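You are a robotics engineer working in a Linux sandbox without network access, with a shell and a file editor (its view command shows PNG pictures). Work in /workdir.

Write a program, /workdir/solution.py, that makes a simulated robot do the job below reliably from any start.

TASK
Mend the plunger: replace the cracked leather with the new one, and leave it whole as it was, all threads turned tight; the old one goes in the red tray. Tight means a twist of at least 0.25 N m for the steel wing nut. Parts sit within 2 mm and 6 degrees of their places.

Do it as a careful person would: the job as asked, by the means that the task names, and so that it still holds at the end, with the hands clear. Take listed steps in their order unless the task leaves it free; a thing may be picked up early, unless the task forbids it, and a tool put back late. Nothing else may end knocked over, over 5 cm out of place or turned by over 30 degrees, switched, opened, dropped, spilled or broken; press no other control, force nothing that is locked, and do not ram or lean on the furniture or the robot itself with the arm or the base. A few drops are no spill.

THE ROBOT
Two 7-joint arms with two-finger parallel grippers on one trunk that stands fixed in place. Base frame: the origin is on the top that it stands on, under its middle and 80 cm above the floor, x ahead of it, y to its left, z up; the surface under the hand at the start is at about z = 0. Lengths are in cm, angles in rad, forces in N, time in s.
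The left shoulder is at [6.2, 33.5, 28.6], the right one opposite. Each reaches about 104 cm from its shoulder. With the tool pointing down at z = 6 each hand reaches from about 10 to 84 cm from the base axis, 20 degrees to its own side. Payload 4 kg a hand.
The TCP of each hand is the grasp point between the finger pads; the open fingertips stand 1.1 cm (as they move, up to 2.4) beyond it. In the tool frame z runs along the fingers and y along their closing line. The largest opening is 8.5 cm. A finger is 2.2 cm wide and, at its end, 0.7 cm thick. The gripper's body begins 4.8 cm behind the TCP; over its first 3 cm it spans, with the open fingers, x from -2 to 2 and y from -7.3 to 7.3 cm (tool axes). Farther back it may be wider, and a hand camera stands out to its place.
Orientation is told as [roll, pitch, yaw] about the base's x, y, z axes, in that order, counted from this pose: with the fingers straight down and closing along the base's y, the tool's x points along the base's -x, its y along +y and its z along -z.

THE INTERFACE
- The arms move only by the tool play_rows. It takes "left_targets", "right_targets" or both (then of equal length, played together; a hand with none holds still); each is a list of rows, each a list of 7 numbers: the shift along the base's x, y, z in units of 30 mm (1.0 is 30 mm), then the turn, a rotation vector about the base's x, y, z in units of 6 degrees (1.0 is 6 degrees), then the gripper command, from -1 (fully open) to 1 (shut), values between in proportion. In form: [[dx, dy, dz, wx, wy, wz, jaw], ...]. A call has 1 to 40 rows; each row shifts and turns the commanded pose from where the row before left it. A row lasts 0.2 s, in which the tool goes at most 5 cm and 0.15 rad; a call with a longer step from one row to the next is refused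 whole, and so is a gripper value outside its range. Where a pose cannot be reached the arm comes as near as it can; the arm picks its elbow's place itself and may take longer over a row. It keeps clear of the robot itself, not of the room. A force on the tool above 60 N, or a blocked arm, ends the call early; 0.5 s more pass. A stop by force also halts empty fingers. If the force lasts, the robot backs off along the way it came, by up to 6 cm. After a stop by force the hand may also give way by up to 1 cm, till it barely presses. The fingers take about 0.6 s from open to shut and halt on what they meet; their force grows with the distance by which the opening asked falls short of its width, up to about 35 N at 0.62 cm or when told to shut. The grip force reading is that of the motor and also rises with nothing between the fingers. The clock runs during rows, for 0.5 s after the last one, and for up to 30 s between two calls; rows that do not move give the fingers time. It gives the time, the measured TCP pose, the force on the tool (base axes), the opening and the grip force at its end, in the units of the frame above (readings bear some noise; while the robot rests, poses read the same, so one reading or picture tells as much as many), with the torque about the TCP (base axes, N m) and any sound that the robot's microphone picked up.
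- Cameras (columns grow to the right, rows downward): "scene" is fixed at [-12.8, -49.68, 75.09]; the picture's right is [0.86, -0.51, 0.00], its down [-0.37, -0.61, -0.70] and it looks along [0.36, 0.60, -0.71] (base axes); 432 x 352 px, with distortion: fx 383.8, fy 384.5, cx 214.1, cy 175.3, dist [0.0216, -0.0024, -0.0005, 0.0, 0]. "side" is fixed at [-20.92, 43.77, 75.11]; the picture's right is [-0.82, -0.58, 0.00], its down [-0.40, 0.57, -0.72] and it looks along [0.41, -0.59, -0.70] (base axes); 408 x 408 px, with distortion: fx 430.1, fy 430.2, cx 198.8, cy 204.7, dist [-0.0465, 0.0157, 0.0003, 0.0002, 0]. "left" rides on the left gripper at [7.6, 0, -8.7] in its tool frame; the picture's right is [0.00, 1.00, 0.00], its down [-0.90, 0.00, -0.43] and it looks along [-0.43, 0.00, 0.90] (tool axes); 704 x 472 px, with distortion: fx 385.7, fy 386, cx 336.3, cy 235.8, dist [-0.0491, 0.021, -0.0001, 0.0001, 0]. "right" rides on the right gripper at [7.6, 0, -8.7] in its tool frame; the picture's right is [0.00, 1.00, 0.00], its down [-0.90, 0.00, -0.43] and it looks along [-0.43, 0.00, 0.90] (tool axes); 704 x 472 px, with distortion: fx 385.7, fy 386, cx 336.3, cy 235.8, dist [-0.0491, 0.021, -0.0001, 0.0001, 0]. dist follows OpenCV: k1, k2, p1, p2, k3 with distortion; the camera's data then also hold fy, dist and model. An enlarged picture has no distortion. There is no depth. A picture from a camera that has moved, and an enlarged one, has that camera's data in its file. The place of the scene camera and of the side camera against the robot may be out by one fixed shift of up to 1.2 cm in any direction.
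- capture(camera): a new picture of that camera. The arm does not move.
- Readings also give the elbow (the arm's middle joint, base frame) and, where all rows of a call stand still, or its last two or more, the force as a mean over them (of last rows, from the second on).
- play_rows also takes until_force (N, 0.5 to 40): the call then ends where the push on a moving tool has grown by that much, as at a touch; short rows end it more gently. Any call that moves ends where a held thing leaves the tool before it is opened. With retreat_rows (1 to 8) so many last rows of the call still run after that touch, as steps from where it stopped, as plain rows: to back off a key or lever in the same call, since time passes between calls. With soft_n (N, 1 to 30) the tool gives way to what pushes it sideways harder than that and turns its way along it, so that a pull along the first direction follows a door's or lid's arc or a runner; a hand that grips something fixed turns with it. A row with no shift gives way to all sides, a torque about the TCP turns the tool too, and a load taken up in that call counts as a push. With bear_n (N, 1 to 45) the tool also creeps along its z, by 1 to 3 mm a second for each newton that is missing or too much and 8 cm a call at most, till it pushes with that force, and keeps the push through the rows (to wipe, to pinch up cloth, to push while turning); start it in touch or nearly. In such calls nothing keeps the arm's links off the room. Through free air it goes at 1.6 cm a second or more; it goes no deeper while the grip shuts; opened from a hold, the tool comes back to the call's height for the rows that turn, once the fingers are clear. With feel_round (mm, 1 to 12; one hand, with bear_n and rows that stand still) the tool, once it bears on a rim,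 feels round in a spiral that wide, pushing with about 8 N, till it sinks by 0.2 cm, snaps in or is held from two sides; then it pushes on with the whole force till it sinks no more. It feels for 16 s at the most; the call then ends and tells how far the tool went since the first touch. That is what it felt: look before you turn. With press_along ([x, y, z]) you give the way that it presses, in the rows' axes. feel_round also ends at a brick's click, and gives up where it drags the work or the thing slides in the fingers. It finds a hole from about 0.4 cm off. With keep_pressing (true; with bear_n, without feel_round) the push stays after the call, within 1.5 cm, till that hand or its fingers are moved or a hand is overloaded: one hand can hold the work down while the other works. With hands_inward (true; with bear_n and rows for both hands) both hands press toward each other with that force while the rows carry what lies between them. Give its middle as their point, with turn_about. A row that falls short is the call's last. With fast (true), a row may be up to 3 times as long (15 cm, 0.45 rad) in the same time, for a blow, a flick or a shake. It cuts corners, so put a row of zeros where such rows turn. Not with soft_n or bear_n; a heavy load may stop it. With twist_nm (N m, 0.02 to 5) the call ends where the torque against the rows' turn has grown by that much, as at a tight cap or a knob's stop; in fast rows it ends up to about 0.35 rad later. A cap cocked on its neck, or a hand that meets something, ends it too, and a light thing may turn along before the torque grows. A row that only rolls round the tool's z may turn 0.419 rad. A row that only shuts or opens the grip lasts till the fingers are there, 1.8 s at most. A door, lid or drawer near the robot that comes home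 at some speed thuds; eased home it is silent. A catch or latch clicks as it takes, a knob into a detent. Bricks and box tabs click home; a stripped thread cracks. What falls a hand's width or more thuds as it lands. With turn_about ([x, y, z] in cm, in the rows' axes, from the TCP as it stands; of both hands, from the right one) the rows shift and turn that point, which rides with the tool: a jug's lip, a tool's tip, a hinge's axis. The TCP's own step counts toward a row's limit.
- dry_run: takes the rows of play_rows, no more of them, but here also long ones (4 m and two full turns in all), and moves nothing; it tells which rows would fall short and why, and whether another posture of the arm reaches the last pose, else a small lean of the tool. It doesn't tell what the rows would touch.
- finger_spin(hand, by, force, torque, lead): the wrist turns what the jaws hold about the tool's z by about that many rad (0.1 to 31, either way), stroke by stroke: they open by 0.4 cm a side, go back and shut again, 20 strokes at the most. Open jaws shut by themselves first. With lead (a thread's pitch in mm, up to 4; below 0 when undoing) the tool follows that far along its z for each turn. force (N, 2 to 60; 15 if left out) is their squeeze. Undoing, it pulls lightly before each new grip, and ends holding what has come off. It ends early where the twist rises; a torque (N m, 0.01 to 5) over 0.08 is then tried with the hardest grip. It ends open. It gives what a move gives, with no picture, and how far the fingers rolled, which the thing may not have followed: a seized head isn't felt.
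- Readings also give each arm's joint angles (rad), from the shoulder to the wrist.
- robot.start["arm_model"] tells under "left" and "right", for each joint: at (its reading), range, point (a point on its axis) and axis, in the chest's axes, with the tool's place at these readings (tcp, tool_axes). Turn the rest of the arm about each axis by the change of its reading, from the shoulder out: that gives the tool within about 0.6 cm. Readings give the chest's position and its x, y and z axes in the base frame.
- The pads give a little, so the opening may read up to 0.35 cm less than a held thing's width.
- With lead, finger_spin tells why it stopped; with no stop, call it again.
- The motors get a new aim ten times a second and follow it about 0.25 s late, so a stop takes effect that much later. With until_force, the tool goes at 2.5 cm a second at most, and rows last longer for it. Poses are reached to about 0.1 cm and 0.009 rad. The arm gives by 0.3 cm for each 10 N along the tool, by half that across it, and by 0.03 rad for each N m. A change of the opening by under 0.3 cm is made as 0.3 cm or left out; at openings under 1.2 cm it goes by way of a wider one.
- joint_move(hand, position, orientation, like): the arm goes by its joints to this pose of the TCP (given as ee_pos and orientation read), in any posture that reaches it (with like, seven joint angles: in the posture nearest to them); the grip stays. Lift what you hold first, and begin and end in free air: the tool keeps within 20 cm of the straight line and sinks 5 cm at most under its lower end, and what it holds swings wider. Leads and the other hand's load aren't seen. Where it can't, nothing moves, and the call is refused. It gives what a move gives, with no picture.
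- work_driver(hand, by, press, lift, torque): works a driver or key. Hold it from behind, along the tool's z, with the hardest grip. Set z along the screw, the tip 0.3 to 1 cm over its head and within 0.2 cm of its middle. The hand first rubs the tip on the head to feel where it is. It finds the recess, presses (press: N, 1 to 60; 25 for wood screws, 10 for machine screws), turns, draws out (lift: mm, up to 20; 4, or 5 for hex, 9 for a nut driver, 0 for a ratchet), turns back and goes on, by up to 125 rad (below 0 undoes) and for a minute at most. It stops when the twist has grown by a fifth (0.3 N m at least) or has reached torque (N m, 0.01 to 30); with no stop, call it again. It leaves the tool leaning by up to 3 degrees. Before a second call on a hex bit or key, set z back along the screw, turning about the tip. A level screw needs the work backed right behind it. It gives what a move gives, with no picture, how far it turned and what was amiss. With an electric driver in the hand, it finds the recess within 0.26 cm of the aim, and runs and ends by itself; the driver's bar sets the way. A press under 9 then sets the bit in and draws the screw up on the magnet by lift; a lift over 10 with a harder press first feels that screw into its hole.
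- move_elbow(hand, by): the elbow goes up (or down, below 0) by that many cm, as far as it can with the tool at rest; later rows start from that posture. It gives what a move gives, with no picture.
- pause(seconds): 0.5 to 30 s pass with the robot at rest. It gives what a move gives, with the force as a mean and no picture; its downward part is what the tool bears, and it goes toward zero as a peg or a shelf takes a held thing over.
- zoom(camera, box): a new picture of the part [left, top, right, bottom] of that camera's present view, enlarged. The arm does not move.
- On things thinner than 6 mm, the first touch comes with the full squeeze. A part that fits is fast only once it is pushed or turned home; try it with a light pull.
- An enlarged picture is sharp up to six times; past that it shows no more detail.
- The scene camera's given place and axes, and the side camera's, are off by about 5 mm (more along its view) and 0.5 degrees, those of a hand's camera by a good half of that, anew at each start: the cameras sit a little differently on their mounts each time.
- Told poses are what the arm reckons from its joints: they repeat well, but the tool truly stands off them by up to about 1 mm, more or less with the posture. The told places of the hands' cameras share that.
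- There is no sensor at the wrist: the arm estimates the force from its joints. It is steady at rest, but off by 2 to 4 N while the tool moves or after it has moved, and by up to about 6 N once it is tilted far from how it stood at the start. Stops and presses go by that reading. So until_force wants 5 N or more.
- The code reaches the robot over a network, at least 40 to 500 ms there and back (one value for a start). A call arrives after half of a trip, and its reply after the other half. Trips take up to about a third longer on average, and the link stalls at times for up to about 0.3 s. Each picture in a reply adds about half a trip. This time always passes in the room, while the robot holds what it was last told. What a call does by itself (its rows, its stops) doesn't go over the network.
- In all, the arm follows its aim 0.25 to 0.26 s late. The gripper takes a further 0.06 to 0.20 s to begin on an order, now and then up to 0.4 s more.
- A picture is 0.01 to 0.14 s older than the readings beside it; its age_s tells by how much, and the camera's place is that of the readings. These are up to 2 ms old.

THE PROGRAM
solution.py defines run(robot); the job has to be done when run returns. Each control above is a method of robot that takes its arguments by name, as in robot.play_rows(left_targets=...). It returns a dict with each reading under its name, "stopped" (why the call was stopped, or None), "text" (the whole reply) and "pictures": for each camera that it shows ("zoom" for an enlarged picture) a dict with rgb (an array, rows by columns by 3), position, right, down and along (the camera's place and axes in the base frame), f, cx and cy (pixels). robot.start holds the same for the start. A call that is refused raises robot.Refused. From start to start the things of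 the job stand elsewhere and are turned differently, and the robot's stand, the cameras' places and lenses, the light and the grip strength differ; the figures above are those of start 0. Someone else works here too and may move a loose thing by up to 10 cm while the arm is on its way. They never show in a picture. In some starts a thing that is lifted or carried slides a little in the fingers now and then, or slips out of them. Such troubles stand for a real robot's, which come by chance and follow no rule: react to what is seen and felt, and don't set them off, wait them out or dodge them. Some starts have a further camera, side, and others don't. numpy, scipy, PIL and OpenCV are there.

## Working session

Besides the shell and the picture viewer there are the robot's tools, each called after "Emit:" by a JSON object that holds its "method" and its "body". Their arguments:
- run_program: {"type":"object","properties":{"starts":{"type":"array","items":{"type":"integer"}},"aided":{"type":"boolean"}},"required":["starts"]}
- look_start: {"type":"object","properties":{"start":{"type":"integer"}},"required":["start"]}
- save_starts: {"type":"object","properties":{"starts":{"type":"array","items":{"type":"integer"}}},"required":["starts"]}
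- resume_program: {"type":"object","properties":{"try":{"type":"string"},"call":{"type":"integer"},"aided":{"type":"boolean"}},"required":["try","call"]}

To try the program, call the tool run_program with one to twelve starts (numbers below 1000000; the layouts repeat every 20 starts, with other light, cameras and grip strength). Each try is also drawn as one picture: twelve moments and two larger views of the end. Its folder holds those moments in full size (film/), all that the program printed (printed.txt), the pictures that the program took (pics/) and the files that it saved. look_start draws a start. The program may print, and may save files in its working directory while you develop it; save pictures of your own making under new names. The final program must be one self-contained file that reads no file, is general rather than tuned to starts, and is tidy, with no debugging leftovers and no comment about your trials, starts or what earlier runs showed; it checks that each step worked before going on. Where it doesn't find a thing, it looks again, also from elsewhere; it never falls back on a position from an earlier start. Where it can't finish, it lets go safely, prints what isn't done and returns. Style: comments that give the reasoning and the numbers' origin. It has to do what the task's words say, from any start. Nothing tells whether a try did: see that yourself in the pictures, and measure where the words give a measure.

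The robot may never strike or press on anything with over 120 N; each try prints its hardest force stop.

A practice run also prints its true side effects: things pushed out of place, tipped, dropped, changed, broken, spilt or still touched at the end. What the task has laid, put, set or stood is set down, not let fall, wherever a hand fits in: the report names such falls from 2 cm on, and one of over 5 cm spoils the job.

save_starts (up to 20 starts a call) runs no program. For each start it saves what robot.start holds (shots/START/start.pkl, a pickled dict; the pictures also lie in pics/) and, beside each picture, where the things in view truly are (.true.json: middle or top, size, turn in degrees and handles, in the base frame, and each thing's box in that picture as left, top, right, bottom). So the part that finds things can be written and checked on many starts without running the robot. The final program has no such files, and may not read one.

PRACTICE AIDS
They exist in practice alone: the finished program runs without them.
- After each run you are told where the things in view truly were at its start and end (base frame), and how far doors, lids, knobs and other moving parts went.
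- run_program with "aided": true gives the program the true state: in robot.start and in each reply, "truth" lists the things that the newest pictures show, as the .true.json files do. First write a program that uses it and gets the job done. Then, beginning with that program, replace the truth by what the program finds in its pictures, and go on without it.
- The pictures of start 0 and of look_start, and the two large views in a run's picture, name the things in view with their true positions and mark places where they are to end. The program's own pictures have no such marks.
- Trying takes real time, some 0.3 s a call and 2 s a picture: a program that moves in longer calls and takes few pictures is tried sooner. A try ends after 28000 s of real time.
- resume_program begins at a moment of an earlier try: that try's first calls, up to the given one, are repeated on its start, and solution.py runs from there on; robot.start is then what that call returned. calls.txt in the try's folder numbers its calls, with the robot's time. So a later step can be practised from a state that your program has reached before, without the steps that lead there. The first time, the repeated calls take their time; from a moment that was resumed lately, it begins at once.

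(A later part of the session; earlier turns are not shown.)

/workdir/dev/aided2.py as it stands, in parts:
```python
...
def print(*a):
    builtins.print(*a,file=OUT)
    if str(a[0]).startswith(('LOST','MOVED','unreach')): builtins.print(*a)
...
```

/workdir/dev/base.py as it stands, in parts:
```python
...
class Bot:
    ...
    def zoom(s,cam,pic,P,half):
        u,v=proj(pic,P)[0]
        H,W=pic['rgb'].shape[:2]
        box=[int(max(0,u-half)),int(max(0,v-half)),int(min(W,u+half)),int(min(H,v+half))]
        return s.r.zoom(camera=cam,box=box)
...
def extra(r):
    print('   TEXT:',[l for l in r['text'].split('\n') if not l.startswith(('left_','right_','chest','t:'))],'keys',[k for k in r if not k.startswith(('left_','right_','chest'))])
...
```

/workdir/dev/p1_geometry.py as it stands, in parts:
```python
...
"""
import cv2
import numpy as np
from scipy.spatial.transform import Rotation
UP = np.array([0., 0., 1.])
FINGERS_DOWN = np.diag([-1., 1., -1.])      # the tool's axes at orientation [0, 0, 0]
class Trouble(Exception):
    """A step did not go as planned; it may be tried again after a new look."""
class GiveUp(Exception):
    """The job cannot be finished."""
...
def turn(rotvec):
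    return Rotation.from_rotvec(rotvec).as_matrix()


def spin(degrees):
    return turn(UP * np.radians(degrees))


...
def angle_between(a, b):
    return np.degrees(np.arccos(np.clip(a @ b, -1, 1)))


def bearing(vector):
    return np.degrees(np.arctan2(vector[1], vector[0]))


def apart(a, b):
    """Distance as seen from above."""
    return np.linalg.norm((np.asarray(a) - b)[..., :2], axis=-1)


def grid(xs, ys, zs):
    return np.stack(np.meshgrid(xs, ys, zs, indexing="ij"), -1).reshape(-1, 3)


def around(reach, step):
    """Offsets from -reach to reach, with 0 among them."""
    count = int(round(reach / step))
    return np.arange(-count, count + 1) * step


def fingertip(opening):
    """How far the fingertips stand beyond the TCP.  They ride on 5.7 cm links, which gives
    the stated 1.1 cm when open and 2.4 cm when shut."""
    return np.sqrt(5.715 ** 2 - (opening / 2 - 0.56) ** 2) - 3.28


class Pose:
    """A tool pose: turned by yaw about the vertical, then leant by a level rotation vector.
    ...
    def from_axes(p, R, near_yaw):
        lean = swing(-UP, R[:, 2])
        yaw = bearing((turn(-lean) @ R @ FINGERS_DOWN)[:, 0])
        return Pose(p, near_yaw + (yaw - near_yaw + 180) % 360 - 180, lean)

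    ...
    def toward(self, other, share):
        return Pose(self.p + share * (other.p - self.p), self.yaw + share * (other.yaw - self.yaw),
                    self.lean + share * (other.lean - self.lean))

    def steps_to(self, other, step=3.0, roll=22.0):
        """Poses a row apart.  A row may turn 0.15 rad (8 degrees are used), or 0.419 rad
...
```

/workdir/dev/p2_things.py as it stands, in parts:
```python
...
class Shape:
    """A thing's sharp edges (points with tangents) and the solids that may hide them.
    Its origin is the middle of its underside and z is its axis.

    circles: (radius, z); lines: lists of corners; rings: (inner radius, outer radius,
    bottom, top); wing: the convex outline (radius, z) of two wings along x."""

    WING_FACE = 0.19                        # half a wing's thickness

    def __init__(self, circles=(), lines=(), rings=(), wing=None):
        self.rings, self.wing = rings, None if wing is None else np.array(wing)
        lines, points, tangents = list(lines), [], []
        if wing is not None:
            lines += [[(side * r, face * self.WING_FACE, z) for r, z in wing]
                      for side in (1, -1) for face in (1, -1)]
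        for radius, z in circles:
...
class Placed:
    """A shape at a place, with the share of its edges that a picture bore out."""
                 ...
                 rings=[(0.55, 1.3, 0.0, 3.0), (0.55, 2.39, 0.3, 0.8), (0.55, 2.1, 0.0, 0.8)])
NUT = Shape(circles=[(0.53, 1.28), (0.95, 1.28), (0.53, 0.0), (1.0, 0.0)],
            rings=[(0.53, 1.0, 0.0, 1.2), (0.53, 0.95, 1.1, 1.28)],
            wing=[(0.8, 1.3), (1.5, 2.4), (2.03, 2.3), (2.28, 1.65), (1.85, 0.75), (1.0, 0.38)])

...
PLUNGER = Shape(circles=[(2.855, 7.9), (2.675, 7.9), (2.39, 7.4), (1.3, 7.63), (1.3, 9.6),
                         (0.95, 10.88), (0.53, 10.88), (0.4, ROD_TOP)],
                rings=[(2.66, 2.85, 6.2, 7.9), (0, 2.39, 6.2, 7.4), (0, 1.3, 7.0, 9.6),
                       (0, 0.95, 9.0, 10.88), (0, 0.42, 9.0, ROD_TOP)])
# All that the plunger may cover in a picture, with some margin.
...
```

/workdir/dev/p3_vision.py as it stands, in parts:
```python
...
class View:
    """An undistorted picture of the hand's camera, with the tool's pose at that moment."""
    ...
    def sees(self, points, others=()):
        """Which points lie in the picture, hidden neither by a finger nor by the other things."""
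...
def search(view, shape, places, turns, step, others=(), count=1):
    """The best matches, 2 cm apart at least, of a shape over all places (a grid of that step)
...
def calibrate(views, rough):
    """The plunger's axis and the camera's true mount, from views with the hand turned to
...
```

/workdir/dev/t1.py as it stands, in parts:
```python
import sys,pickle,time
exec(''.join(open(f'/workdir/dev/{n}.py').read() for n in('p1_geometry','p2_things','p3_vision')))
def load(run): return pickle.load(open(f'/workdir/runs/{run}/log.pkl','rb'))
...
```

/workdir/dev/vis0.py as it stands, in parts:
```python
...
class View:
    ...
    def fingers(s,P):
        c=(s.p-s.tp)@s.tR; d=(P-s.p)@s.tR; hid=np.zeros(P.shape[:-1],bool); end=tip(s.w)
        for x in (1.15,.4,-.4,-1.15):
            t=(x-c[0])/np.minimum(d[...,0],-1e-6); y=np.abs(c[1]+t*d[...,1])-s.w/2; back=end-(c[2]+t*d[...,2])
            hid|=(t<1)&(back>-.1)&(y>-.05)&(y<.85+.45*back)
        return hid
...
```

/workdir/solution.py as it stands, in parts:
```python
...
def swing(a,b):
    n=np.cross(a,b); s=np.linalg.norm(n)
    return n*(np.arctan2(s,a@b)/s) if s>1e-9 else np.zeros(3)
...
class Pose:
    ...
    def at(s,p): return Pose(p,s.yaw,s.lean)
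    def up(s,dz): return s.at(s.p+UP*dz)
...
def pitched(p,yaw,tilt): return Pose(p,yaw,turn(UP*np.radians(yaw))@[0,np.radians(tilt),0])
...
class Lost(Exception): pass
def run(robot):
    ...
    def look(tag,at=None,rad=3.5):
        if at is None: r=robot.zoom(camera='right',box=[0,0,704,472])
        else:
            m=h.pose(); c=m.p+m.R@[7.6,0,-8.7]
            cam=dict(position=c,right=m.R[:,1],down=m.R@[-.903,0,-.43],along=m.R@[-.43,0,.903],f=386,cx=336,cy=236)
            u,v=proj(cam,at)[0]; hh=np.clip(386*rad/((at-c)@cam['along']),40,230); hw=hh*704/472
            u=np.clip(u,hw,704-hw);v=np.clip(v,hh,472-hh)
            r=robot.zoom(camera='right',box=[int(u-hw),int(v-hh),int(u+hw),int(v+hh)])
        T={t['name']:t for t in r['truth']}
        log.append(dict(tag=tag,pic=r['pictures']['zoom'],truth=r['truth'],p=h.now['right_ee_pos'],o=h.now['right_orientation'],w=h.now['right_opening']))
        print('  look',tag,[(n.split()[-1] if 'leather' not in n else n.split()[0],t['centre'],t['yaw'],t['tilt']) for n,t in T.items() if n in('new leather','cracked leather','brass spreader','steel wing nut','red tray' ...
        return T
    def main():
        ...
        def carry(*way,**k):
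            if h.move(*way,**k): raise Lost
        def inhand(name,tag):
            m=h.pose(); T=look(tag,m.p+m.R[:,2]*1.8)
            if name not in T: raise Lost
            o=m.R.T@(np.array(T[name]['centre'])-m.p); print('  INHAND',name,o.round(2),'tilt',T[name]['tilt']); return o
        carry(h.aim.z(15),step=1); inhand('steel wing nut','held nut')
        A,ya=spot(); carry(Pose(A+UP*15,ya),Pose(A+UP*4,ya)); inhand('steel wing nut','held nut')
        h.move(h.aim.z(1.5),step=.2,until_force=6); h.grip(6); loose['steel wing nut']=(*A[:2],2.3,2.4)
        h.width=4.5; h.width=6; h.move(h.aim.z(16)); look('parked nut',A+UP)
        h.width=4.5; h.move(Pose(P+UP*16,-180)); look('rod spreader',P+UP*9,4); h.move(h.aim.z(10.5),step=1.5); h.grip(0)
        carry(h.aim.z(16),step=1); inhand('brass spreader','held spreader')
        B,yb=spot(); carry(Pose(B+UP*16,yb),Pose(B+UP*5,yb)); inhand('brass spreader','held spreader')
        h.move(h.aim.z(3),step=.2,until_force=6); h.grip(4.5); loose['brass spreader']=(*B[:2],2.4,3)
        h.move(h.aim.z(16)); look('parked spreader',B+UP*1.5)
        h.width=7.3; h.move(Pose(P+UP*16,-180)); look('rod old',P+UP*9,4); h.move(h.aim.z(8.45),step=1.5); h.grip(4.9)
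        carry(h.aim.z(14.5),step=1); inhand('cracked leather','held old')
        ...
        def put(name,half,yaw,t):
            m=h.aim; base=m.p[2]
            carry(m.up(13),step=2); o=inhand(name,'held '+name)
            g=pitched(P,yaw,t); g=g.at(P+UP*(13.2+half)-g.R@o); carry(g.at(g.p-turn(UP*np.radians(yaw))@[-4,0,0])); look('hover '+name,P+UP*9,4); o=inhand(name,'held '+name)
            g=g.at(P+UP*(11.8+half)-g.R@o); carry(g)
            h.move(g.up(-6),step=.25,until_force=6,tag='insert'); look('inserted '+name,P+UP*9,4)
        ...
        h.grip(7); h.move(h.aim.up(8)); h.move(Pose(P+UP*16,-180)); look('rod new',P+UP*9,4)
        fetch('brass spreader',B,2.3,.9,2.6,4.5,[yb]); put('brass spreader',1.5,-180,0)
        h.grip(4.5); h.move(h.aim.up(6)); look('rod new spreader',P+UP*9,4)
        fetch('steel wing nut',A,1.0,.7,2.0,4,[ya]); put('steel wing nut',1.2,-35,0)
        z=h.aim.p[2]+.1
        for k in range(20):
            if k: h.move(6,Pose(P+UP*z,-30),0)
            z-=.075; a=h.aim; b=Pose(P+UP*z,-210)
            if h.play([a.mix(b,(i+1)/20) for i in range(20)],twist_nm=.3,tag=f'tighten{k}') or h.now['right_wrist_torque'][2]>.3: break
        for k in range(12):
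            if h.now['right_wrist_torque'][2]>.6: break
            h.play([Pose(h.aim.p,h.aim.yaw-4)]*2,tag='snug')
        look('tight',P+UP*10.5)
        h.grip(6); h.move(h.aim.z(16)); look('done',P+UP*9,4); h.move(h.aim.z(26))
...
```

View /workdir/pics/m1.png

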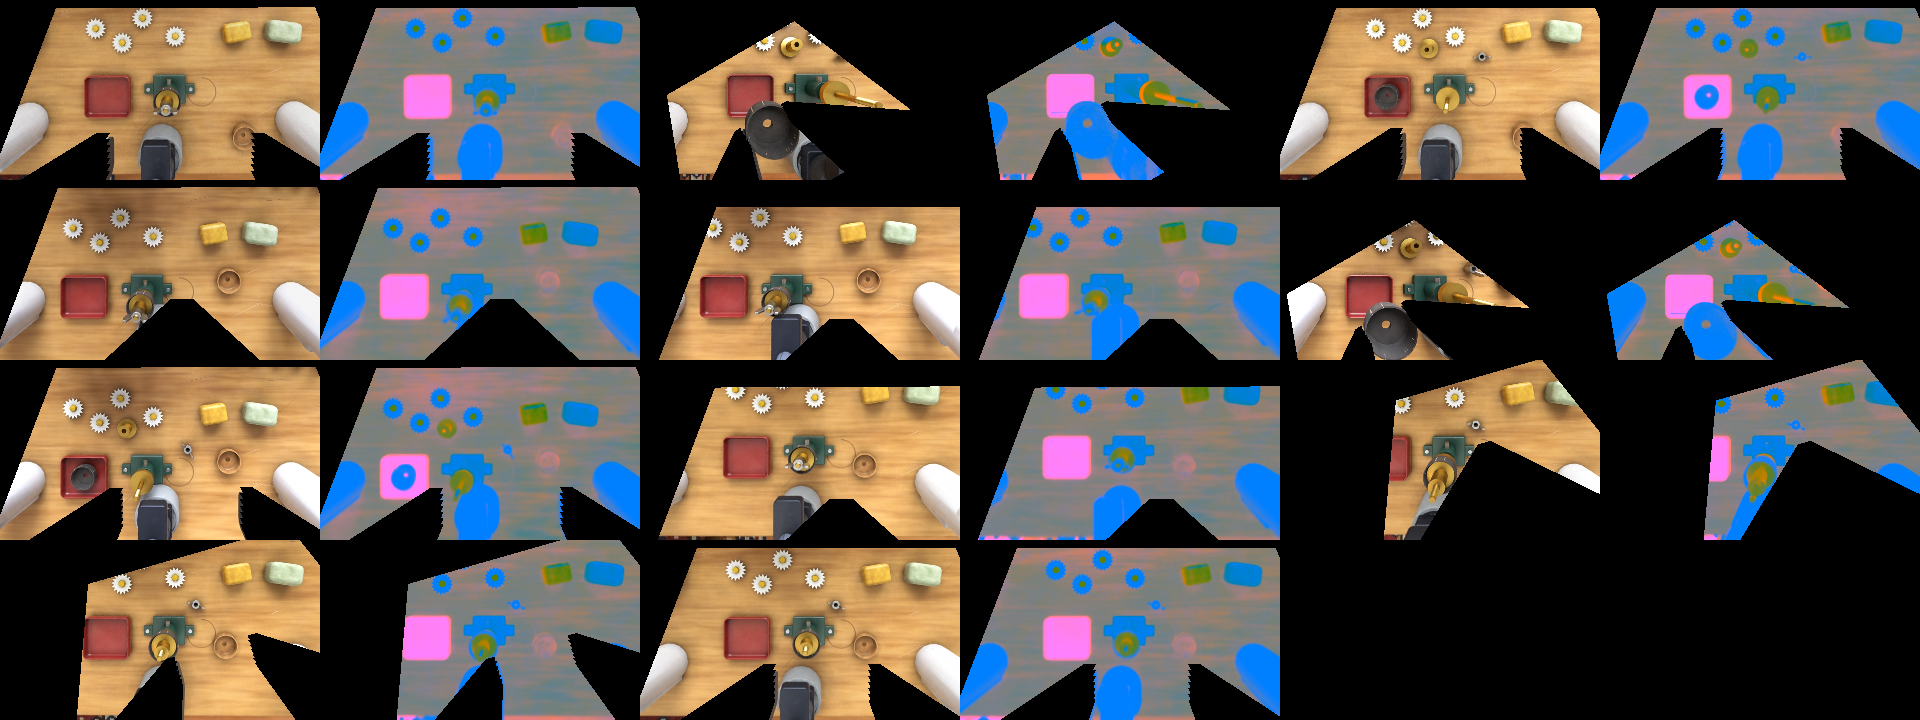

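```bash
cd /workdir && python - <<'E'
s=open('dev/p2_things.py').read()
s=s.replace("WING_FACE = 0.19 ","WING_FACE = 0.185").replace("(0.53, 1.28), (0.95, 1.28)","(0.53, 1.29), (0.955, 1.29)").replace("(0.53, 0.95, 1.1, 1.28)","(0.53, 0.955, 1.1, 1.29)")
s=s.replace("wing=[(0.8, 1.3), (1.5, 2.4), (2.03, 2.3), (2.28, 1.65), (1.85, 0.75), (1.0, 0.38)]","wing=[(0.82, 1.29), (1.52, 2.35), (2.05, 2.28), (2.29, 1.63), (1.89, 0.71), (1.01, 0.35)]")
s=s.replace("(0.95, 10.88), (0.53, 10.88)","(0.955, 10.89), (0.53, 10.89)").replace("(0, 0.95, 9.0, 10.88)","(0, 0.955, 9.0, 10.89)")
s+='''
# A way to hold a part: its width there, the height on its axis at which the pads meet it, how
# far the fingertips reach past that, the height that they must stay above, and the openings
# to come in with and to ask for.
Grip = namedtuple("Grip", "width height depth shoulder opening squeeze")

# The pads' friction on the nut carries only about 0.3 N m.  Held across its hub, the wings
# come up against the fingers' edges, which carry well over 1 N m.  Opened to 5.6 cm, the
# fingers clear the 4.6 cm wings all round.
NUT_HUB = Grip(2.0, 0.8, 0.5, None, 5.6, 0.0)
NUT_WING_TIPS = Grip(4.6, 1.5, 0.7, None, 6.2, 0.0)
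SPREADER_HUB = Grip(2.6, 2.3, 0.8, 1.05, 4.5, 0.0)
SPREADER_DISC = Grip(4.8, 0.55, 0.6, None, 6.4, 0.0)
# Asked for 4.8 cm, the jaws hold a leather with about 14 N and press it only slightly oval.
LEATHER_WALL = Grip(5.7, 1.15, 0.7, None, 7.0, 4.8)


class Part:
    """A loose part, and what is known of it.  rests: the turns, as (tilt about x, tilt about y),
    in which it may come to lie after a fall."""

    def __init__(self, name, shape, seat, grips, rests, tan=None):
        self.name, self.shape, self.seat, self.grips, self.tan = name, shape, seat, grips, tan
        self.rests = [turn(np.radians([x, y, 0])) for x, y in rests]
        self.place = None           # where it was last seen; None while held or lost
        self.fell = False           # it came to that place by a fall, not by being set down

    def turns(self, rest, reach=180):
        """The turns about the vertical that make it look different in that rest."""
        if self.shape.wing is None and abs(rest[2, 2]) > 0.99:
            return [rest]
        reach = min(reach, 90) if abs(rest[2, 2]) > 0.99 else reach
        return [spin(yaw) @ rest for yaw in around(reach, 7.5)]

    def has_its_colour(self, view, place):
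        """Only colour tells the two leathers apart: red over blue is about 0.8 (as a log) on
        the new one and 0.1 on the cracked one."""
        if self.tan is None:
            return True
        wall = place.p + (self.shape.points * [0.8, 0.8, 0] + UP * 0.6) @ place.R.T
        hue = view.hue(wall[view.sees(wall)])
        return (np.median(hue[:, 0] - hue[:, 1]) > 0.45) == self.tan
'''
open('dev/p2_things.py','w').write(s)
s=open('dev/p1_geometry.py').read()
s=s.replace('"""\nimport cv2','"""\nfrom collections import namedtuple\n\nimport cv2')
open('dev/p1_geometry.py','w').write(s)
E
cat > dev/p4_arm.py <<'E'


# ---------------------------------------------------------------- the bench and the arm

class Bench:
    """The top seen from above, in 2.5 mm cells, each with the hue that it last showed."""

    STEP = 0.25
    XS, YS = np.arange(-8, 36, STEP), np.arange(-42, 42, STEP)

    def __init__(self):
        self.cells = grid(self.XS, self.YS, [0]).reshape(len(self.XS), len(self.YS), 3)
        self.hue = np.full((len(self.XS), len(self.YS), 2), np.nan)
        self.wood = None

    def update(self, view, others):
        seen = view.sees(self.cells, others)
        self.hue[seen] = cv2.medianBlur(view.hue(self.cells)[..., [0, 1, 1]].copy(), 3)[seen][:, :2]
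        if self.wood is None:
            self.wood = np.median(self.hue[seen], axis=0)       # most of the first view is wood
        # Wood strays by 0.1 at most from its hue, but a lamp's sheen pales it by up to 40 %.
        pale = np.clip(self.hue @ self.wood / (self.wood @ self.wood), 0.6, 1.0)
        self.bare = np.linalg.norm(self.hue - pale[..., None] * self.wood, axis=-1) < 0.17
        self.red = self.hue[..., 0] - self.wood[0] > 0.4
        self.green = self.hue[..., 0] - self.wood[0] < -0.55
        self.clutter = ~(self.bare | self.red | self.green | np.isnan(self.hue[..., 0]))

    def distance_to(self, mask):
        """For each cell, how far the nearest cell of the mask is."""
        return np.minimum(cv2.distanceTransform((~mask).astype(np.uint8), cv2.DIST_L2, 5) * self.STEP, 50)

    def look_up(self, table, points):
        i = np.rint((points[..., 0] - self.XS[0]) / self.STEP).astype(int).clip(0, len(self.XS) - 1)
        j = np.rint((points[..., 1] - self.YS[0]) / self.STEP).astype(int).clip(0, len(self.YS) - 1)
        return table[i, j]


SHOULDER = np.array([6.2, -33.5, 28.6])
# The robot's own post, its foot and the two arms' columns, as (x, y, radius, top).
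ROBOT = [(0, 0, 1.7, 200), (0, 0, 5.0, 9), (6.2, -33.5, 4.8, 36), (6.2, 33.5, 4.8, 36)]


def hand_balls(opening):
    """Balls (x, y, z, radius, in the tool's axes) that enclose fingers, links, camera and wrist."""
    tip, half = fingertip(opening), opening / 2
    balls = [(0, 0, -8.5, 4.0), (-4.5, 0, -7, 3.0), (7.8, 0, -9.8, 2.8)]
    balls += [(0, 0, z, 4.7) for z in (-13, -18, -23, -27, -31)]
    for side in (1, -1):
        balls += [(x, side * (half + 0.35), tip - 0.5, 0.5) for x in (-0.6, 0.6)]
        balls += [(0, side * (half + 0.6), tip - 2.3, 1.2), (0, side * (half + 0.9), tip - 4.6, 1.5),
                  (0, side * (half / 2 + 3.1), -5.8, 2.1), (5.5, side * 2.3, -14, 2.5)]
    return np.array(balls)


def comfortable(pose):
    """The elbow folds no further than to bring the wrist, 31 cm behind the TCP, within about
    25 cm of the shoulder; and the last joint rolls some 146 degrees either way from its middle."""
    wrist = pose.p - 31 * pose.R[:, 2] - SHOULDER
    return np.linalg.norm(wrist) > 25.5 and abs(pose.yaw - (bearing(wrist) - 155)) <= 146


class Arm:
    """Moves one hand to absolute poses.  Rows count from the commanded pose, which the robot
    does not tell, so it is kept here as aim."""

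    def __init__(self, robot, side):
        self.robot, self.side = robot, side
        self.aim = Pose([0, 0, 0], 0)
        self.read(robot.start)
        self.aim, self.asked = self.pose, self.opening
        self.mount = np.zeros(6)
        picture = robot.start["pictures"][side]
        self.frame = np.array(picture["rgb"].shape[1::-1])
        self.f, self.centre = picture["f"], np.array([picture["cx"], picture["cy"]])
        self.eye = (picture["position"] - self.pose.p) @ self.pose.R
        self.axes = self.pose.R.T @ np.array([picture["right"], picture["down"], picture["along"]]).T

    def read(self, reply):
        R = Rotation.from_euler("xyz", reply[self.side + "_orientation"]).as_matrix() @ FINGERS_DOWN
        self.pose = Pose.from_axes(reply[self.side + "_ee_pos"], R, self.aim.yaw)
        self.opening = reply[self.side + "_opening"]
        self.force = np.array(reply[self.side + "_force"])
        self.twist = reply[self.side + "_wrist_torque"][2]

    def rows(self, path):
        """Rows for (pose, opening) pairs, and the pose at which they end.  Shifts are given in
        whole 0.1 mm and turns in whole mrad, as finer ones get lost; the rest is carried over."""
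        p, R, rows = self.aim.p, self.aim.R, []
        for pose, opening in path:
            shift = np.round(pose.p - p, 2)
            rotvec = np.round(Rotation.from_matrix(pose.R @ R.T).as_rotvec(), 3)
            p, R = p + shift, turn(rotvec) @ R
            rows.append(np.r_[shift / 3, np.degrees(rotvec) / 6, np.clip(1 - opening / 4.25, -1, 1)].tolist())
        return {self.side + "_targets": rows}, Pose.from_axes(p, R, path[-1][0].yaw)

    def move(self, *way, step=3.0, roll=22.0, rest=0, **options):
        """Goes through poses and openings (plain numbers) in turn; returns why it was stopped, if it was."""
        path, pose, opening = [], self.aim, self.asked
        for goal in way:
            if isinstance(goal, Pose):
                path += [(between, opening) for between in pose.steps_to(goal, step, roll)]
                pose = goal
            else:
                opening = goal
                path.append((pose, opening))
        path += [(pose, opening)] * rest
        for first in range(0, len(path), 40):
            piece, start = path[first:first + 40], self.aim
            rows, end = self.rows(piece)
            try:
                reply = self.robot.play_rows(**rows, **options)
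            except self.robot.Refused as why:
                raise Trouble(f"a move was refused ({why})") from why
            self.aim, self.asked = end, piece[-1][1]
            self.read(reply)
            if reply["stopped"]:
                # The reply says whether the command now lies on the rows' line or at the measured pose.
                line = end.p - start.p
                if "line" in reply["stopped"] and np.linalg.norm(line) > 0.3:
                    self.aim = start.toward(end, (self.pose.p - start.p) @ line / (line @ line))
                else:
                    nearest = min((pose for pose, _ in piece), key=lambda pose: np.linalg.norm(
                        pose.p - self.pose.p) + np.linalg.norm(pose.R - self.pose.R))
                    self.aim = self.pose = Pose.from_axes(self.pose.p, self.pose.R, nearest.yaw)
                return reply["stopped"]
        return None

    def miss(self):
        """How far the hand is off its aim, in cm; a turn counts as at 10 cm from the TCP."""
        return np.linalg.norm(self.pose.p - self.aim.p) + 7 * np.linalg.norm(self.pose.R - self.aim.R)

    def can_reach(self, way):
        path, pose = [], self.aim
        for goal in way:
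            path += [(between, self.asked) for between in
                     (pose.toward(goal, share) for share in (0.25, 0.5, 0.75, 1.0))]
            pose = goal
        try:
            return "every row is in reach" in self.robot.dry_run(**self.rows(path)[0])["text"]
        except self.robot.Refused:
            return False

    def look(self, point=None, radius=None):
        """The whole view, or that much round a point, enlarged.  Either comes without distortion."""
        middle, half = self.frame / 2, self.frame / 2
        if point is not None:
            q = ((point - self.pose.p) @ self.pose.R - self.eye) @ self.axes
            depth = max(q[2], 1.0)
            half = half * np.clip(self.f * radius / depth / half[1], 1 / 6, 1)    # sharp up to six times
            middle = np.clip(self.centre + self.f * q[:2] / depth, half, self.frame - half)
        reply = self.robot.zoom(camera=self.side, box=[int(x) for x in (*(middle - half), *(middle + half))])
        self.read(reply)
        return View(reply["pictures"]["zoom"], self.pose, self.opening, self.mount)
E
grep -n "dry_run" -A3 runs/009_start1/calls.txt | head -8; python - <<'E'
import pickle,numpy as np
for i in range(0,20,3):
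    s=pickle.load(open(f'/workdir/shots/{i}/start.pkl','rb')); p=s['pictures']['right']
    print(i,np.round(np.array(p['position'])-s['right_ee_pos'],2),p['along'],p['f'],p['cx'],p['cy'],p['rgb'].shape,s['right_ee_pos'],s['left_ee_pos'],type(p['position']),list(s['pictures']))
E
head -c 1500 runs/012_start3/calls.txt
```

```text
120:120 225.7 s dry_run
121-121 230.9 s play_rows
122-122 231.2 s zoom
123-123 233.3 s play_rows
--
137:137 255.0 s dry_run
138-138 258.4 s play_rows
139-139 258.7 s zoom
0 [-7.54 -0.05  8.68] [ 4.310e-01  5.000e-04 -9.024e-01] 385.7 336.3 235.8 (472, 704, 3) [42.01, -18.66, 31.16] [36.69, 8.17, 35.12] <class 'numpy.ndarray'> ['scene', 'right', 'left', 'side']
3 [-7.54 -0.07  8.69] [ 4.313e-01  9.000e-04 -9.022e-01] 385.7 336.3 235.8 (472, 704, 3) [38.62, -24.97, 38.13] [36.77, 8.28, 34.41] <class 'numpy.ndarray'> ['scene', 'right', 'left', 'side']
6 [-7.54 -0.11  8.67] [ 0.4298  0.0033 -0.9029] 385.7 336.3 235.8 (472, 704, 3) [47.17, -26.94, 34.72] [42.41, 17.59, 29.59] <class 'numpy.ndarray'> ['scene', 'right', 'left', 'side']
9 [-7.51 -0.09  8.68] [ 0.431   0.0015 -0.9024] 385.7 336.3 235.8 (472, 704, 3) [30.54, -21.93, 40.41] [45.25, 8.27, 33.63] <class 'numpy.ndarray'> ['scene', 'right', 'left', 'side']
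12 [-7.56 -0.07  8.69] [ 4.312e-01 -9.000e-04 -9.022e-01] 385.7 336.3 235.8 (472, 704, 3) [37.42, -4.21, 35.28] [38.59, 25.05, 34.98] <class 'numpy.ndarray'> ['scene', 'right', 'left', 'side']
15 [-7.56 -0.03  8.69] [ 0.4304 -0.001  -0.9026] 385.7 336.3 235.8 (472, 704, 3) [37.61, -0.81, 35.31] [46.86, 51.27, 33.53] <class 'numpy.ndarray'> ['scene', 'right', 'left', 'side']
18 [-7.53 -0.09  8.67] [ 4.321e-01  7.000e-04 -9.019e-01] 385.7 336.3 235.8 (472, 704, 3) [37.41, -3.35, 38.54] [41.26, 35.41, 36.9] <class 'numpy.ndarray'> ['scene', 'right', 'left', 'side']
1 3.6 s play_rows
2 11.4 s play_rows
3 11.5 s zoom
4 12.7 s play_rows
5 12.8 s zoom
6 14.6 s play_rows
7 14.7 s zoom
8 16.1 s play_rows
9 16.2 s zoom
10 17.4 s play_rows
11 17.5 s zoom
12 20.0 s play_rows
13 20.1 s zoom
14 21.4 s play_rows
15 21.5 s zoom
16 22.8 s play_rows
17 25.7 s play_rows
18 25.8 s zoom
19 33.7 s play_rows
20 41.7 s play_rows
21 49.3 s play_rows
22 57.2 s play_rows
23 64.8 s play_rows
24 72.7 s play_rows
25 72.7 s zoom
26 80.7 s play_rows
27 88.6 s play_rows
28 96.6 s play_rows
29 104.4 s play_rows
30 112.4 s play_rows
31 120.5 s play_rows
32 121.5 s play_rows
33 121.6 s zoom
34 125.6 s play_rows
35 125.7 s zoom
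36 126.9 s play_rows
37 127.0 s zoom
38 128.4 s play_rows
39 128.4 s zoom
40 128.6 s zoom
41 128.7 s zoom
42 128.8 s zoom
43 129.0 s zoom
```

```bash
cd /workdir && cat > dev/p5_job.py <<'E'


# ---------------------------------------------------------------- the job

# The hand starts high over the bench and works below the tall presses that stand at its far side.
HIGH, FAR_SIDE = 42.0, 34.0
# From these the camera overlooks the bench between the robot and the presses.
OVERLOOKS = [Pose(p, yaw) for p, yaw in (([22, -5, 32], -180), ([14, -12, 32], -180), ([18, 14, 32], -180),
                                         ([22, -16, 32], -120), ([20, 8, 32], -90), ([8, -14, 34], -150))]
SEEN = 0.45         # share of its edges that a thing shows: 0.6 to 0.9 if it is there, under 0.35 if not
CLUTTER_TOP = 4.2   # no loose thing near the plunger is taller
STEEPEST = 40       # a part goes on the rod only if held within so many degrees of the tool's axis
# The task asks for 0.25 N m, and the wrist's reading is off by up to 0.2 N m.
TIGHT = 0.65
YAWS = np.arange(-240, 106, 15)


class Job:
    def __init__(self, robot):
        self.robot, self.arm, self.bench = robot, Arm(robot, "right"), Bench()
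        cup_rests = [(0, 0), (180, 0), (90, 0)]
        self.nut = Part("wing nut", NUT, NUT_SEAT, [NUT_HUB, NUT_WING_TIPS],
                        [(0, 0), (70, 0), (112, 0), (180, 0), (0, 45)])
        self.spreader = Part("spreader", SPREADER, SPREADER_SEAT, [SPREADER_HUB, SPREADER_DISC],
                             [(0, 0), (116, 0), (180, 0)])
        self.old = Part("cracked leather", LEATHER, LEATHER_SEAT, [LEATHER_WALL], cup_rests, tan=False)
        self.new = Part("new leather", LEATHER, LEATHER_SEAT, [LEATHER_WALL], cup_rests, tan=True)
        self.parts = [self.nut, self.spreader, self.old, self.new]
        self.axis = self.tray = None        # foot of the plunger's axis; the tray, as Placed
        self.stroke = None                  # the yaws between which the hand turns the nut
        self.held = self.grip = None        # the part in the fingers, and how it was taken
        self.in_hand = None                 # that part as Placed in the tool's axes
        self.held_at = 0.0                  # the opening at which it was taken

    # ------------------------------------------------------------ room and routes

    def on_rod(self, part):
        return part.place is not None and apart(part.place.p, self.axis) < 0.3 \
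            and part.place.tilt < 15 and part.seat - 0.3 < part.place.p[2] < ROD_TOP

    def obstacles(self, but=None):
        """What the hand must avoid and what it had better avoid, as standing cylinders, and how
        far each cell of the bench is from clutter.  The part that is being fetched is none of these."""
        fixed, loose, clutter = list(ROBOT), [], self.bench.clutter.copy()
        if self.axis is not None:
            fixed.append((*self.axis[:2], 5.5, 1.3))                        # the plunger's base plate
            if but is None or not (but is self.held or self.on_rod(but)):
                fixed.append((*self.axis[:2], 2.9, 12.0))
        if self.tray is not None:
            loose += [(x, y, 0.3, TRAY_RIM) for x, y, _ in self.tray.points[::2]]
        for part in self.parts:
            if part.place is not None:
                clutter &= apart(self.bench.cells, part.place.middle) > part.shape.size + 0.8
                if part is not but and not self.on_rod(part):
                    loose.append((*part.place.middle[:2], part.shape.size, part.place.points[:, 2].max()))
        return np.array(fixed), np.array(loose or [(0, 0, 0, 0)]), self.bench.distance_to(clutter)

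    def clearance(self, pose, opening, obstacles, load=False):
        """The hand's least distance from fixed things and from loose ones; with load, of what it holds too."""
        balls = hand_balls(opening)
        if load and self.held:
            balls = np.vstack([balls, np.pad(self.in_hand.points[::6], ((0, 0), (0, 1)))])
        centres, radii = pose.p + balls[:, :3] @ pose.R.T, balls[:, 3:]
        heights = centres[:, 2:]

        def gap(beside, above):
            return (np.where((beside > 0) & (above > 0), np.hypot(beside, above), np.maximum(beside, above))
                    - radii).min()

        fixed, loose = (gap(apart(centres[:, None], c[:, :3]) - c[:, 2], heights - c[:, 3]) for c in obstacles[:2])
        clutter = gap(self.bench.look_up(obstacles[2], centres)[:, None], heights - CLUTTER_TOP)
        presses = gap(FAR_SIDE - centres[:, :1], heights - (HIGH - 6))
        return min(fixed, presses, (heights - radii).min() + 0.2), min(loose, clutter)

    def route(self, goal, opening):
        """Up, across and down to the goal, as low as is clear; None if there is no such way."""
        start, obstacles = self.arm.aim, self.obstacles()
        for rise, bend in ((0, 0), (3, 0), (3, 6), (8, 0), (8, 6), (14, 0), (14, 10), (20, 0), (20, 10)):
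            z = min(max(start.p[2], goal.p[2]) + rise, max(start.p[2], 35))
            middle = start.toward(goal, 0.5).level(z)
            way = [start.level(z), middle.at(middle.p + [bend, 0, 0]), goal.level(z), goal]
            across = way[0].steps_to(way[1], 2.0) + way[1].steps_to(way[2], 2.0)
            if all(comfortable(pose) and min(self.clearance(pose, opening, obstacles, load=True)) > 0.3
                   for pose in across) and self.arm.can_reach(way):
                return way
        return None

    def choose(self, options, opening):
        """The cheapest of the options (cost, the poses to be at, anything else) that the arm
        can reach, and the way to its first pose."""
        for _, poses, *more in sorted(options, key=lambda option: option[0])[:12]:
            way = self.route(poses[0], opening)
            if way and self.arm.can_reach(way + poses[1:]):
                return way, poses, *more
        raise Trouble("the hand finds no clear way there")

    def move(self, *way, **options):
        """Moves; tells whether the touch or twist that was asked for ended the move."""
        stopped = self.arm.move(*way, **options)
        if self.held and self.arm.opening < self.held_at - 0.3:
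            part, self.held = self.held, None
            part.fell = True
            raise Trouble(f"the {part.name} slipped out of the fingers")
        if stopped and not {"until_force", "twist_nm"} & set(options):
            raise Trouble(stopped)
        return bool(stopped)

    def follow(self, way, opening=None):
        """A move through free air, at whose end the hand must be where it was sent."""
        if not way:
            raise Trouble("the hand finds no clear way there")
        self.move(*([] if opening is None else [opening]), *way)
        if self.arm.miss() > 1.5:
            raise Trouble("the arm fell short of its pose")
        if self.arm.miss() > 0.3:       # more than the arm's own 1 mm and 0.009 rad: the aim has drifted
            self.arm.aim = self.arm.pose
            self.move(way[-1])

    def go(self, goal, opening):
        self.follow(self.route(goal, opening), opening)

    def centre(self, target, point=(0, 0, 0)):
        """Brings a point of the tool right over the target; one move alone leaves up to 1 mm."""
        for _ in range(3):
            error = (target - self.arm.pose.p - self.arm.pose.R @ point) * [1, 1, 0]
            if np.linalg.norm(error) < 0.04:
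                break
            self.move(self.arm.aim.at(self.arm.aim.p + error))

    # ------------------------------------------------------------ looking

    def carried(self, pose=None):
        """The held part in the base frame, with the hand as it is or at that pose."""
        pose = pose or self.arm.pose
        return Placed(self.held.shape, pose.p + pose.R @ self.in_hand.p, pose.R @ self.in_hand.R)

    def in_the_way(self, but=None):
        """The things that may hide a part: the rod and what is on it or in the hand."""
        things = [Placed(ROD, self.axis)] + [part.place for part in self.parts
                                             if part is not but and self.on_rod(part)]
        return things + ([self.carried()] if self.held and self.held is not but else [])

    def survey(self):
        view = self.arm.look()
        others = [] if self.axis is None else [Placed(PLUNGER_BULK, self.axis)]
        if self.held:
            load = self.carried()
            others.append(Placed(Shape(circles=[(load.shape.size, z) for z in (-2, 2)],
                                       rings=[(0, load.shape.size, -2, 2)]), load.middle))
        self.bench.update(view, others)
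        return view

    def overlooks(self, here=True):
        """Whole views of the bench: from where the hand is, then from one overlook after another."""
        if here:
            yield self.survey()
        for pose in OVERLOOKS:
            way = self.route(pose, self.arm.asked if self.held else 0.0)
            if way:
                self.follow(way, None if self.held else 0.0)    # shut fingers hide the least
                yield self.survey()

    def inspect(self, part, guess, view=None):
        """A close look for the part within 1 cm of the guess: its place, or None if it is not there."""
        view = view or self.arm.look(guess.middle, part.shape.size + 1.2)
        others, twist = self.in_the_way(part), 0 if part.shape.wing is None else 5
        places = guess.p + grid(around(1.0, 0.1), around(1.0, 0.1), [0])
        rough = search(view, part.shape, places, part.turns(guess.R, 90 if guess.tilt < 10 else 15), 0.1, others)[0]
        # Most likely it stands just as guessed; else it leans, or lies on something.
        level = fit(view, rough, (0.15, 0.15, 0.03), 0.5, twist, others)
        free = fit(view, rough, (0.3, 0.3, 0.5), 10, twist, others)
        found = free if free.score > level.score + 0.05 else level
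        return found if found.score > SEEN and part.has_its_colour(view, found) else None

    def inspect_rod(self, part):
        """A close look for the part at any height on the rod."""
        view = self.arm.look(self.axis + UP * (part.seat + ROD_TOP + 1.5) / 2, 4.0)
        places = self.axis + grid(around(0.1, 0.1), around(0.1, 0.1), np.arange(part.seat, ROD_TOP, 0.1))
        rough = search(view, part.shape, places, part.turns(np.eye(3)), 0.1, self.in_the_way(part))[0]
        found = fit(view, rough, (0.1, 0.1, 0.1), 2, 0 if part.shape.wing is None else 5, self.in_the_way(part))
        return found if found.score > SEEN and part.has_its_colour(view, found) else None

    def inspect_hand(self):
        """Looks how the held part sits: it may have slid or swung between the pads."""
        part, expected, tool = self.held, self.carried(), self.arm.pose.R
        view, others = self.arm.look(expected.middle, part.shape.size + 0.8), self.in_the_way(part)
        places = expected.p + grid(around(1.5, 0.1), [0], around(1.5, 0.1)) @ tool.T
        turns = [turn(tool[:, 1] * np.radians(a)) @ expected.R for a in around(36, 4)]
        found = max((fit(view, guess, (0.15, 0.15, 0.15), 2.5, 0 if part.shape.wing is None else 5, others,
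                         squash=0.06 if part.shape is LEATHER else 0)
                     for guess in (expected, search(view, part.shape, places, turns, 0.1, others)[0],
                                   search(view, part.shape, expected.p[None], part.turns(expected.R, 45), 0.1)[0])),
                    key=lambda place: place.score)
        if found.score < SEEN:
            raise Trouble(f"the {part.name} cannot be made out in the fingers")
        self.in_hand = Placed(part.shape, (found.p - self.arm.pose.p) @ tool, tool.T @ found.R)
        return found

    def find(self, part):
        """Searches rod and bench for the part, standing or fallen over."""
        for view in self.overlooks():
            if view.sees(self.axis[None] + UP * 10)[0] and (part is not self.new or part.fell):
                part.place = self.inspect_rod(part)
                if part.place:
                    return
            shown = view.sees(self.bench.cells)
            # Only the tan leather can lie on the bench without showing a hue of its own.
            marked = shown & (self.bench.distance_to(~self.bench.bare) < (50 if part.tan else 2))
            for rest in part.rests if part.fell else part.rests[:1]:
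                lying = Placed(part.shape, [0, 0, 0], rest)
                guesses = search(view, part.shape, self.bench.cells[marked] - UP * lying.bottom,
                                 part.turns(rest)[::2], Bench.STEP, count=3) if marked.any() else []
                for guess in guesses:
                    part.place = self.inspect(part, guess) if guess.score > 0.3 else None
                    if part.place:
                        return
        raise GiveUp(f"the {part.name} is nowhere to be seen")

    def find_tray(self):
        for view in self.overlooks():
            places = self.bench.cells[self.bench.red & (self.bench.distance_to(~self.bench.red) > 1)]
            if self.tray is not None:       # a held leather may hide its middle
                places = np.vstack([places, self.tray.p + grid(around(1, 0.25), around(1, 0.25), [0])])
            if len(places):
                others = self.in_the_way()
                rough = search(view, TRAY, places, [spin(a) for a in range(0, 180, 5)], Bench.STEP, others)[0]
                found = fit(view, rough, (0.3, 0.3, 0), 0, 4, others)
                if found.score > SEEN and view.sees(found.points, others).mean() > 0.5:
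                    self.tray = found
                    return
        raise GiveUp("the red tray is nowhere to be seen")

    def find_plunger(self):
        """Finds it by its green base, then circles it to learn its axis and the camera's mount."""
        for view in self.overlooks(here=False):
            places = self.bench.cells[self.bench.distance_to(self.bench.green) < 3]
            if len(places) == 0:
                continue
            rough = search(view, PLUNGER, places, [np.eye(3)], Bench.STEP)[0]
            if rough.score < 0.3:
                continue
            self.axis = rough.p
            low, high = self.choose_stroke()
            views = []
            for yaw, z in ((low + 30, 22), (low, 15.5), (low + 60, 15.5), (high, 15.5), (high - 60, 15.5)):
                self.go(Pose(self.axis + UP * z, yaw), 7.0)
                views.append(self.arm.look(self.axis + UP * 9, 4.5))
            axis, mount, score = calibrate(views, self.axis)
            if score > SEEN:
                self.axis, self.arm.mount = axis, mount
                for part in (self.old, self.spreader):
                    part.place = Placed(part.shape, axis + UP * part.seat)
                return
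        raise GiveUp("the plunger is nowhere to be seen")

    def choose_stroke(self):
        """Half a turn of the hand round the rod, as near the wrist's middle as the camera's
        room beside the robot's post allows."""
        fixed, *loose = self.obstacles()
        obstacles = (fixed[:len(ROBOT)], *loose)
        for low in range(-180, -221, -10):
            poses = [Pose(self.axis + UP * 12.3, yaw) for yaw in range(low, low + 181, 10)]
            if all(self.clearance(pose, 6.0, obstacles)[0] > 2.0 for pose in poses):
                break
        self.stroke = low, low + 180
        return self.stroke

    # ------------------------------------------------------------ taking and setting down

    def upward(self, part, axis, tool):
        """The end of the part that is to point up; the cracked leather may lie either way."""
        return -axis if part is self.old and axis @ tool[:, 2] > 0 else axis

    def grasps(self, part):
        """Ways to take the part where it lies, with their costs.  The jaws close level and square to
        its axis; the tool is pitched to lie along that axis, or as the arm's reach demands."""
        place, obstacles = part.place, self.obstacles(but=part)
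        floor = 0 if self.on_rod(part) else place.bottom
        first = bearing(place.R[:, 0] if abs(place.axis[2]) > 0.98 else place.axis) % 15
        for grip in part.grips:
            contact = place.p + place.axis * grip.height
            for yaw, pitch, _ in grid(YAWS + first, around(50, 5), [0]):
                pose = Pose.pitched(contact, yaw, pitch)
                if abs(pose.R[:, 1] @ place.axis) > 0.2:
                    continue
                tip = fingertip(grip.width)
                pose = pose.at(contact - pose.R[:, 2] * (tip - grip.depth))
                # The fingertips' corners stay 2 mm off the bench, and off the spreader's disc.
                corners = pose.p + np.array([[1.1, 0, tip], [-1.1, 0, tip]]) @ pose.R.T
                if grip.shoulder:
                    lowest = ((corners - place.p) @ place.axis).min()
                    pose = pose.at(pose.p + place.axis * np.clip(grip.shoulder + 0.2 - lowest, 0, 0.6))
                    corners = pose.p + np.array([[1.1, 0, tip], [-1.1, 0, tip]]) @ pose.R.T
                pose = pose.up(max(0, floor + 0.2 - corners[:, 2].min()))
                # The jaws must meet the part at this grip's width and nowhere sooner.
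                q = (place.points - pose.p) @ pose.R
                between = q[(np.abs(q[:, 0]) < 1.2) & (q[:, 2] < tip + 0.05)]
                if not len(between) or abs(np.ptp(between[:, 1]) - grip.width) > 0.3 or not comfortable(pose):
                    continue
                fixed, loose = self.clearance(pose, grip.opening, obstacles)
                if fixed > 0.25:
                    skew = angle_between(self.upward(part, place.axis, pose.R), -pose.R[:, 2])
                    # The wings stay out of the fingers' way best when they lie along them.
                    wings = abs(pose.R[:, 1] @ place.R[:, 0]) if grip is NUT_HUB else 0
                    cost = skew / 10 + 2 * part.grips.index(grip) + 4 * wings + abs(yaw + 110) / 150 \
                        - min(fixed, 1.5) - 2 * min(loose, 1.0)
                    hover = pose.level(ROD_TOP + 4.5) if self.on_rod(part) else pose.up(8)
                    yield cost, [hover, pose], grip

    def take(self, part):
        """Takes the part, looking again from above it and once more with the fingers round it."""
        for _ in range(4):
            planned = part.place
            way, (hover, grasp), grip = self.choose(self.grasps(part), 7.0)
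            self.follow(way, grip.opening)
            part.place = self.inspect(part, planned)
            if part.place is None:
                raise Trouble(f"the {part.name} is no longer where it was")
            shift = part.place.middle - planned.middle
            wings = abs(part.place.R[:, 0] @ planned.R[:, 0]) if part.shape.wing is not None else 1
            if np.linalg.norm(shift) < 0.5 and part.place.axis @ planned.axis > 0.99 and wings > 0.98:
                break
        else:
            raise Trouble(f"the {part.name} does not stay in one place")
        grasp, planned = grasp.at(grasp.p + shift), part.place
        self.move(grasp.up(4.5))
        if self.move(grasp, step=0.5, until_force=8):
            part.place = None
            raise Trouble(f"a finger met something on its way down to the {part.name}")
        part.place = self.inspect(part, planned)
        if part.place is None or apart(part.place.middle, planned.middle) > 0.5:
            raise Trouble(f"the {part.name} was moved while the hand came down")
        self.centre(grasp.p + part.place.middle - planned.middle)
        self.move(grip.squeeze)
        on_rod = self.on_rod(part)
        self.hold(part, grip)
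        self.lift(ROD_TOP + 1.2 if on_rod else self.carried().bottom + 4)

    def hold(self, part, grip):
        """Checks by the opening that the jaws have the part: the pads give by up to 0.35 cm, a
        leather by 0.3 cm more, and empty jaws go to what was asked."""
        pose, place, part.place = self.arm.pose, part.place, None
        if not max(grip.width - 0.75, grip.squeeze + 0.2) < self.arm.opening < grip.width + 0.4:
            self.move(grip.opening)
            raise Trouble(f"the jaws did not close on the {part.name} as they should")
        self.held, self.grip, self.held_at = part, grip, self.arm.opening
        self.in_hand = Placed(part.shape, (place.p - pose.p) @ pose.R, pose.R.T @ place.R)

    def lift(self, bottom):
        self.move(self.arm.aim.up(bottom - self.carried().bottom), step=1.0)
        self.inspect_hand()

    def release(self, opening):
        """Opens, rises clear of the part and returns where it should now be."""
        part, expected = self.held, self.carried()
        self.held, part.fell = None, False
        self.move(opening, self.arm.aim.level(max(self.arm.aim.p[2] + 7.5, 11)), step=1.5)
        return expected

    def placing(self, point, yaw, tilt=0):
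        """The tool's pose that has the held part over the point with its lowest edge at that
        height: upright, or with so much of its tilt left."""
        pose = Pose([0, 0, 0], yaw)
        lean = swing(self.upward(self.held, pose.R @ self.in_hand.axis, pose.R), UP)
        pose = Pose([0, 0, 0], yaw, lean * max(0, 1 - np.radians(tilt) / (np.linalg.norm(lean) + 1e-9)))
        part = self.carried(pose)
        return pose.at(point - [*part.middle[:2], part.bottom])

    def hover_over(self, point, opening):
        """Carries the held part high enough over the point for the camera to see past it.  A part
        that was taken lying is stood up, or so nearly that it tips onto its foot."""
        obstacles, options = self.obstacles(), []
        for yaw, tilt, _ in grid(YAWS, np.arange(0, 100, 10), [0]):
            pose = self.placing(point, yaw, tilt)
            fixed, loose = self.clearance(pose, opening, obstacles)
            if comfortable(pose) and fixed > 0.15:
                cost = tilt / 3 + abs(yaw - self.arm.aim.yaw) / 150 - min(fixed, 1.5) - 2 * min(loose, 1.0)
                options.append((cost, [pose.up(11), pose], yaw, tilt))
        way, _, yaw, tilt = self.choose(options, self.arm.asked)
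        self.follow(way)
        return yaw, tilt

    def set_down(self, point, yaw, tilt, opening):
        """Lowers the held part till it touches, and looks where it stands."""
        part = self.held
        self.move(self.placing(point + UP * 4.5, yaw, tilt))
        self.inspect_hand()
        self.move(self.placing(point + UP * 4.5, yaw, tilt))
        self.move(self.placing(point - UP * 0.3, yaw, tilt), step=0.4, until_force=6)
        if self.carried().bottom > point[2] + 0.9:
            raise Trouble(f"something is in the way of the {part.name}")
        expected = self.release(opening)
        part.place = self.inspect(part, expected) if tilt == 0 else None
        part.fell = part.place is None

    def free_room(self):
        """For each cell, how far round it the bench is known to be bare."""
        taken = ~self.bench.bare
        for part in self.parts:
            if part.place is not None:
                taken |= apart(self.bench.cells, part.place.middle) < part.shape.size
        return self.bench.distance_to(taken)

    def park(self):
        """Sets the held part on bare bench near the plunger, where the hand can come straight down."""
        for _ in range(3):
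            cells, room = self.bench.cells, self.free_room()
            handy = (apart(cells, SHOULDER) > 27) & (apart(cells, [0, 0, 0]) > 12) \
                & (apart(cells, self.axis) > 8) & (cells[..., 0] > 5) & (cells[..., 0] < FAR_SIDE - 8)
            worth = np.where(handy, np.minimum(room, 5) - 0.1 * apart(cells, self.axis), -np.inf)
            spot = cells[np.unravel_index(worth.argmax(), worth.shape)]
            yaw, tilt = self.hover_over(spot, self.grip.opening)
            self.survey()
            if self.bench.look_up(self.free_room(), spot) > 2.8:        # wider than any of the parts' feet
                return self.set_down(spot, yaw, tilt, self.grip.opening)
        raise Trouble(f"there is no bare place for the {self.held.name}")

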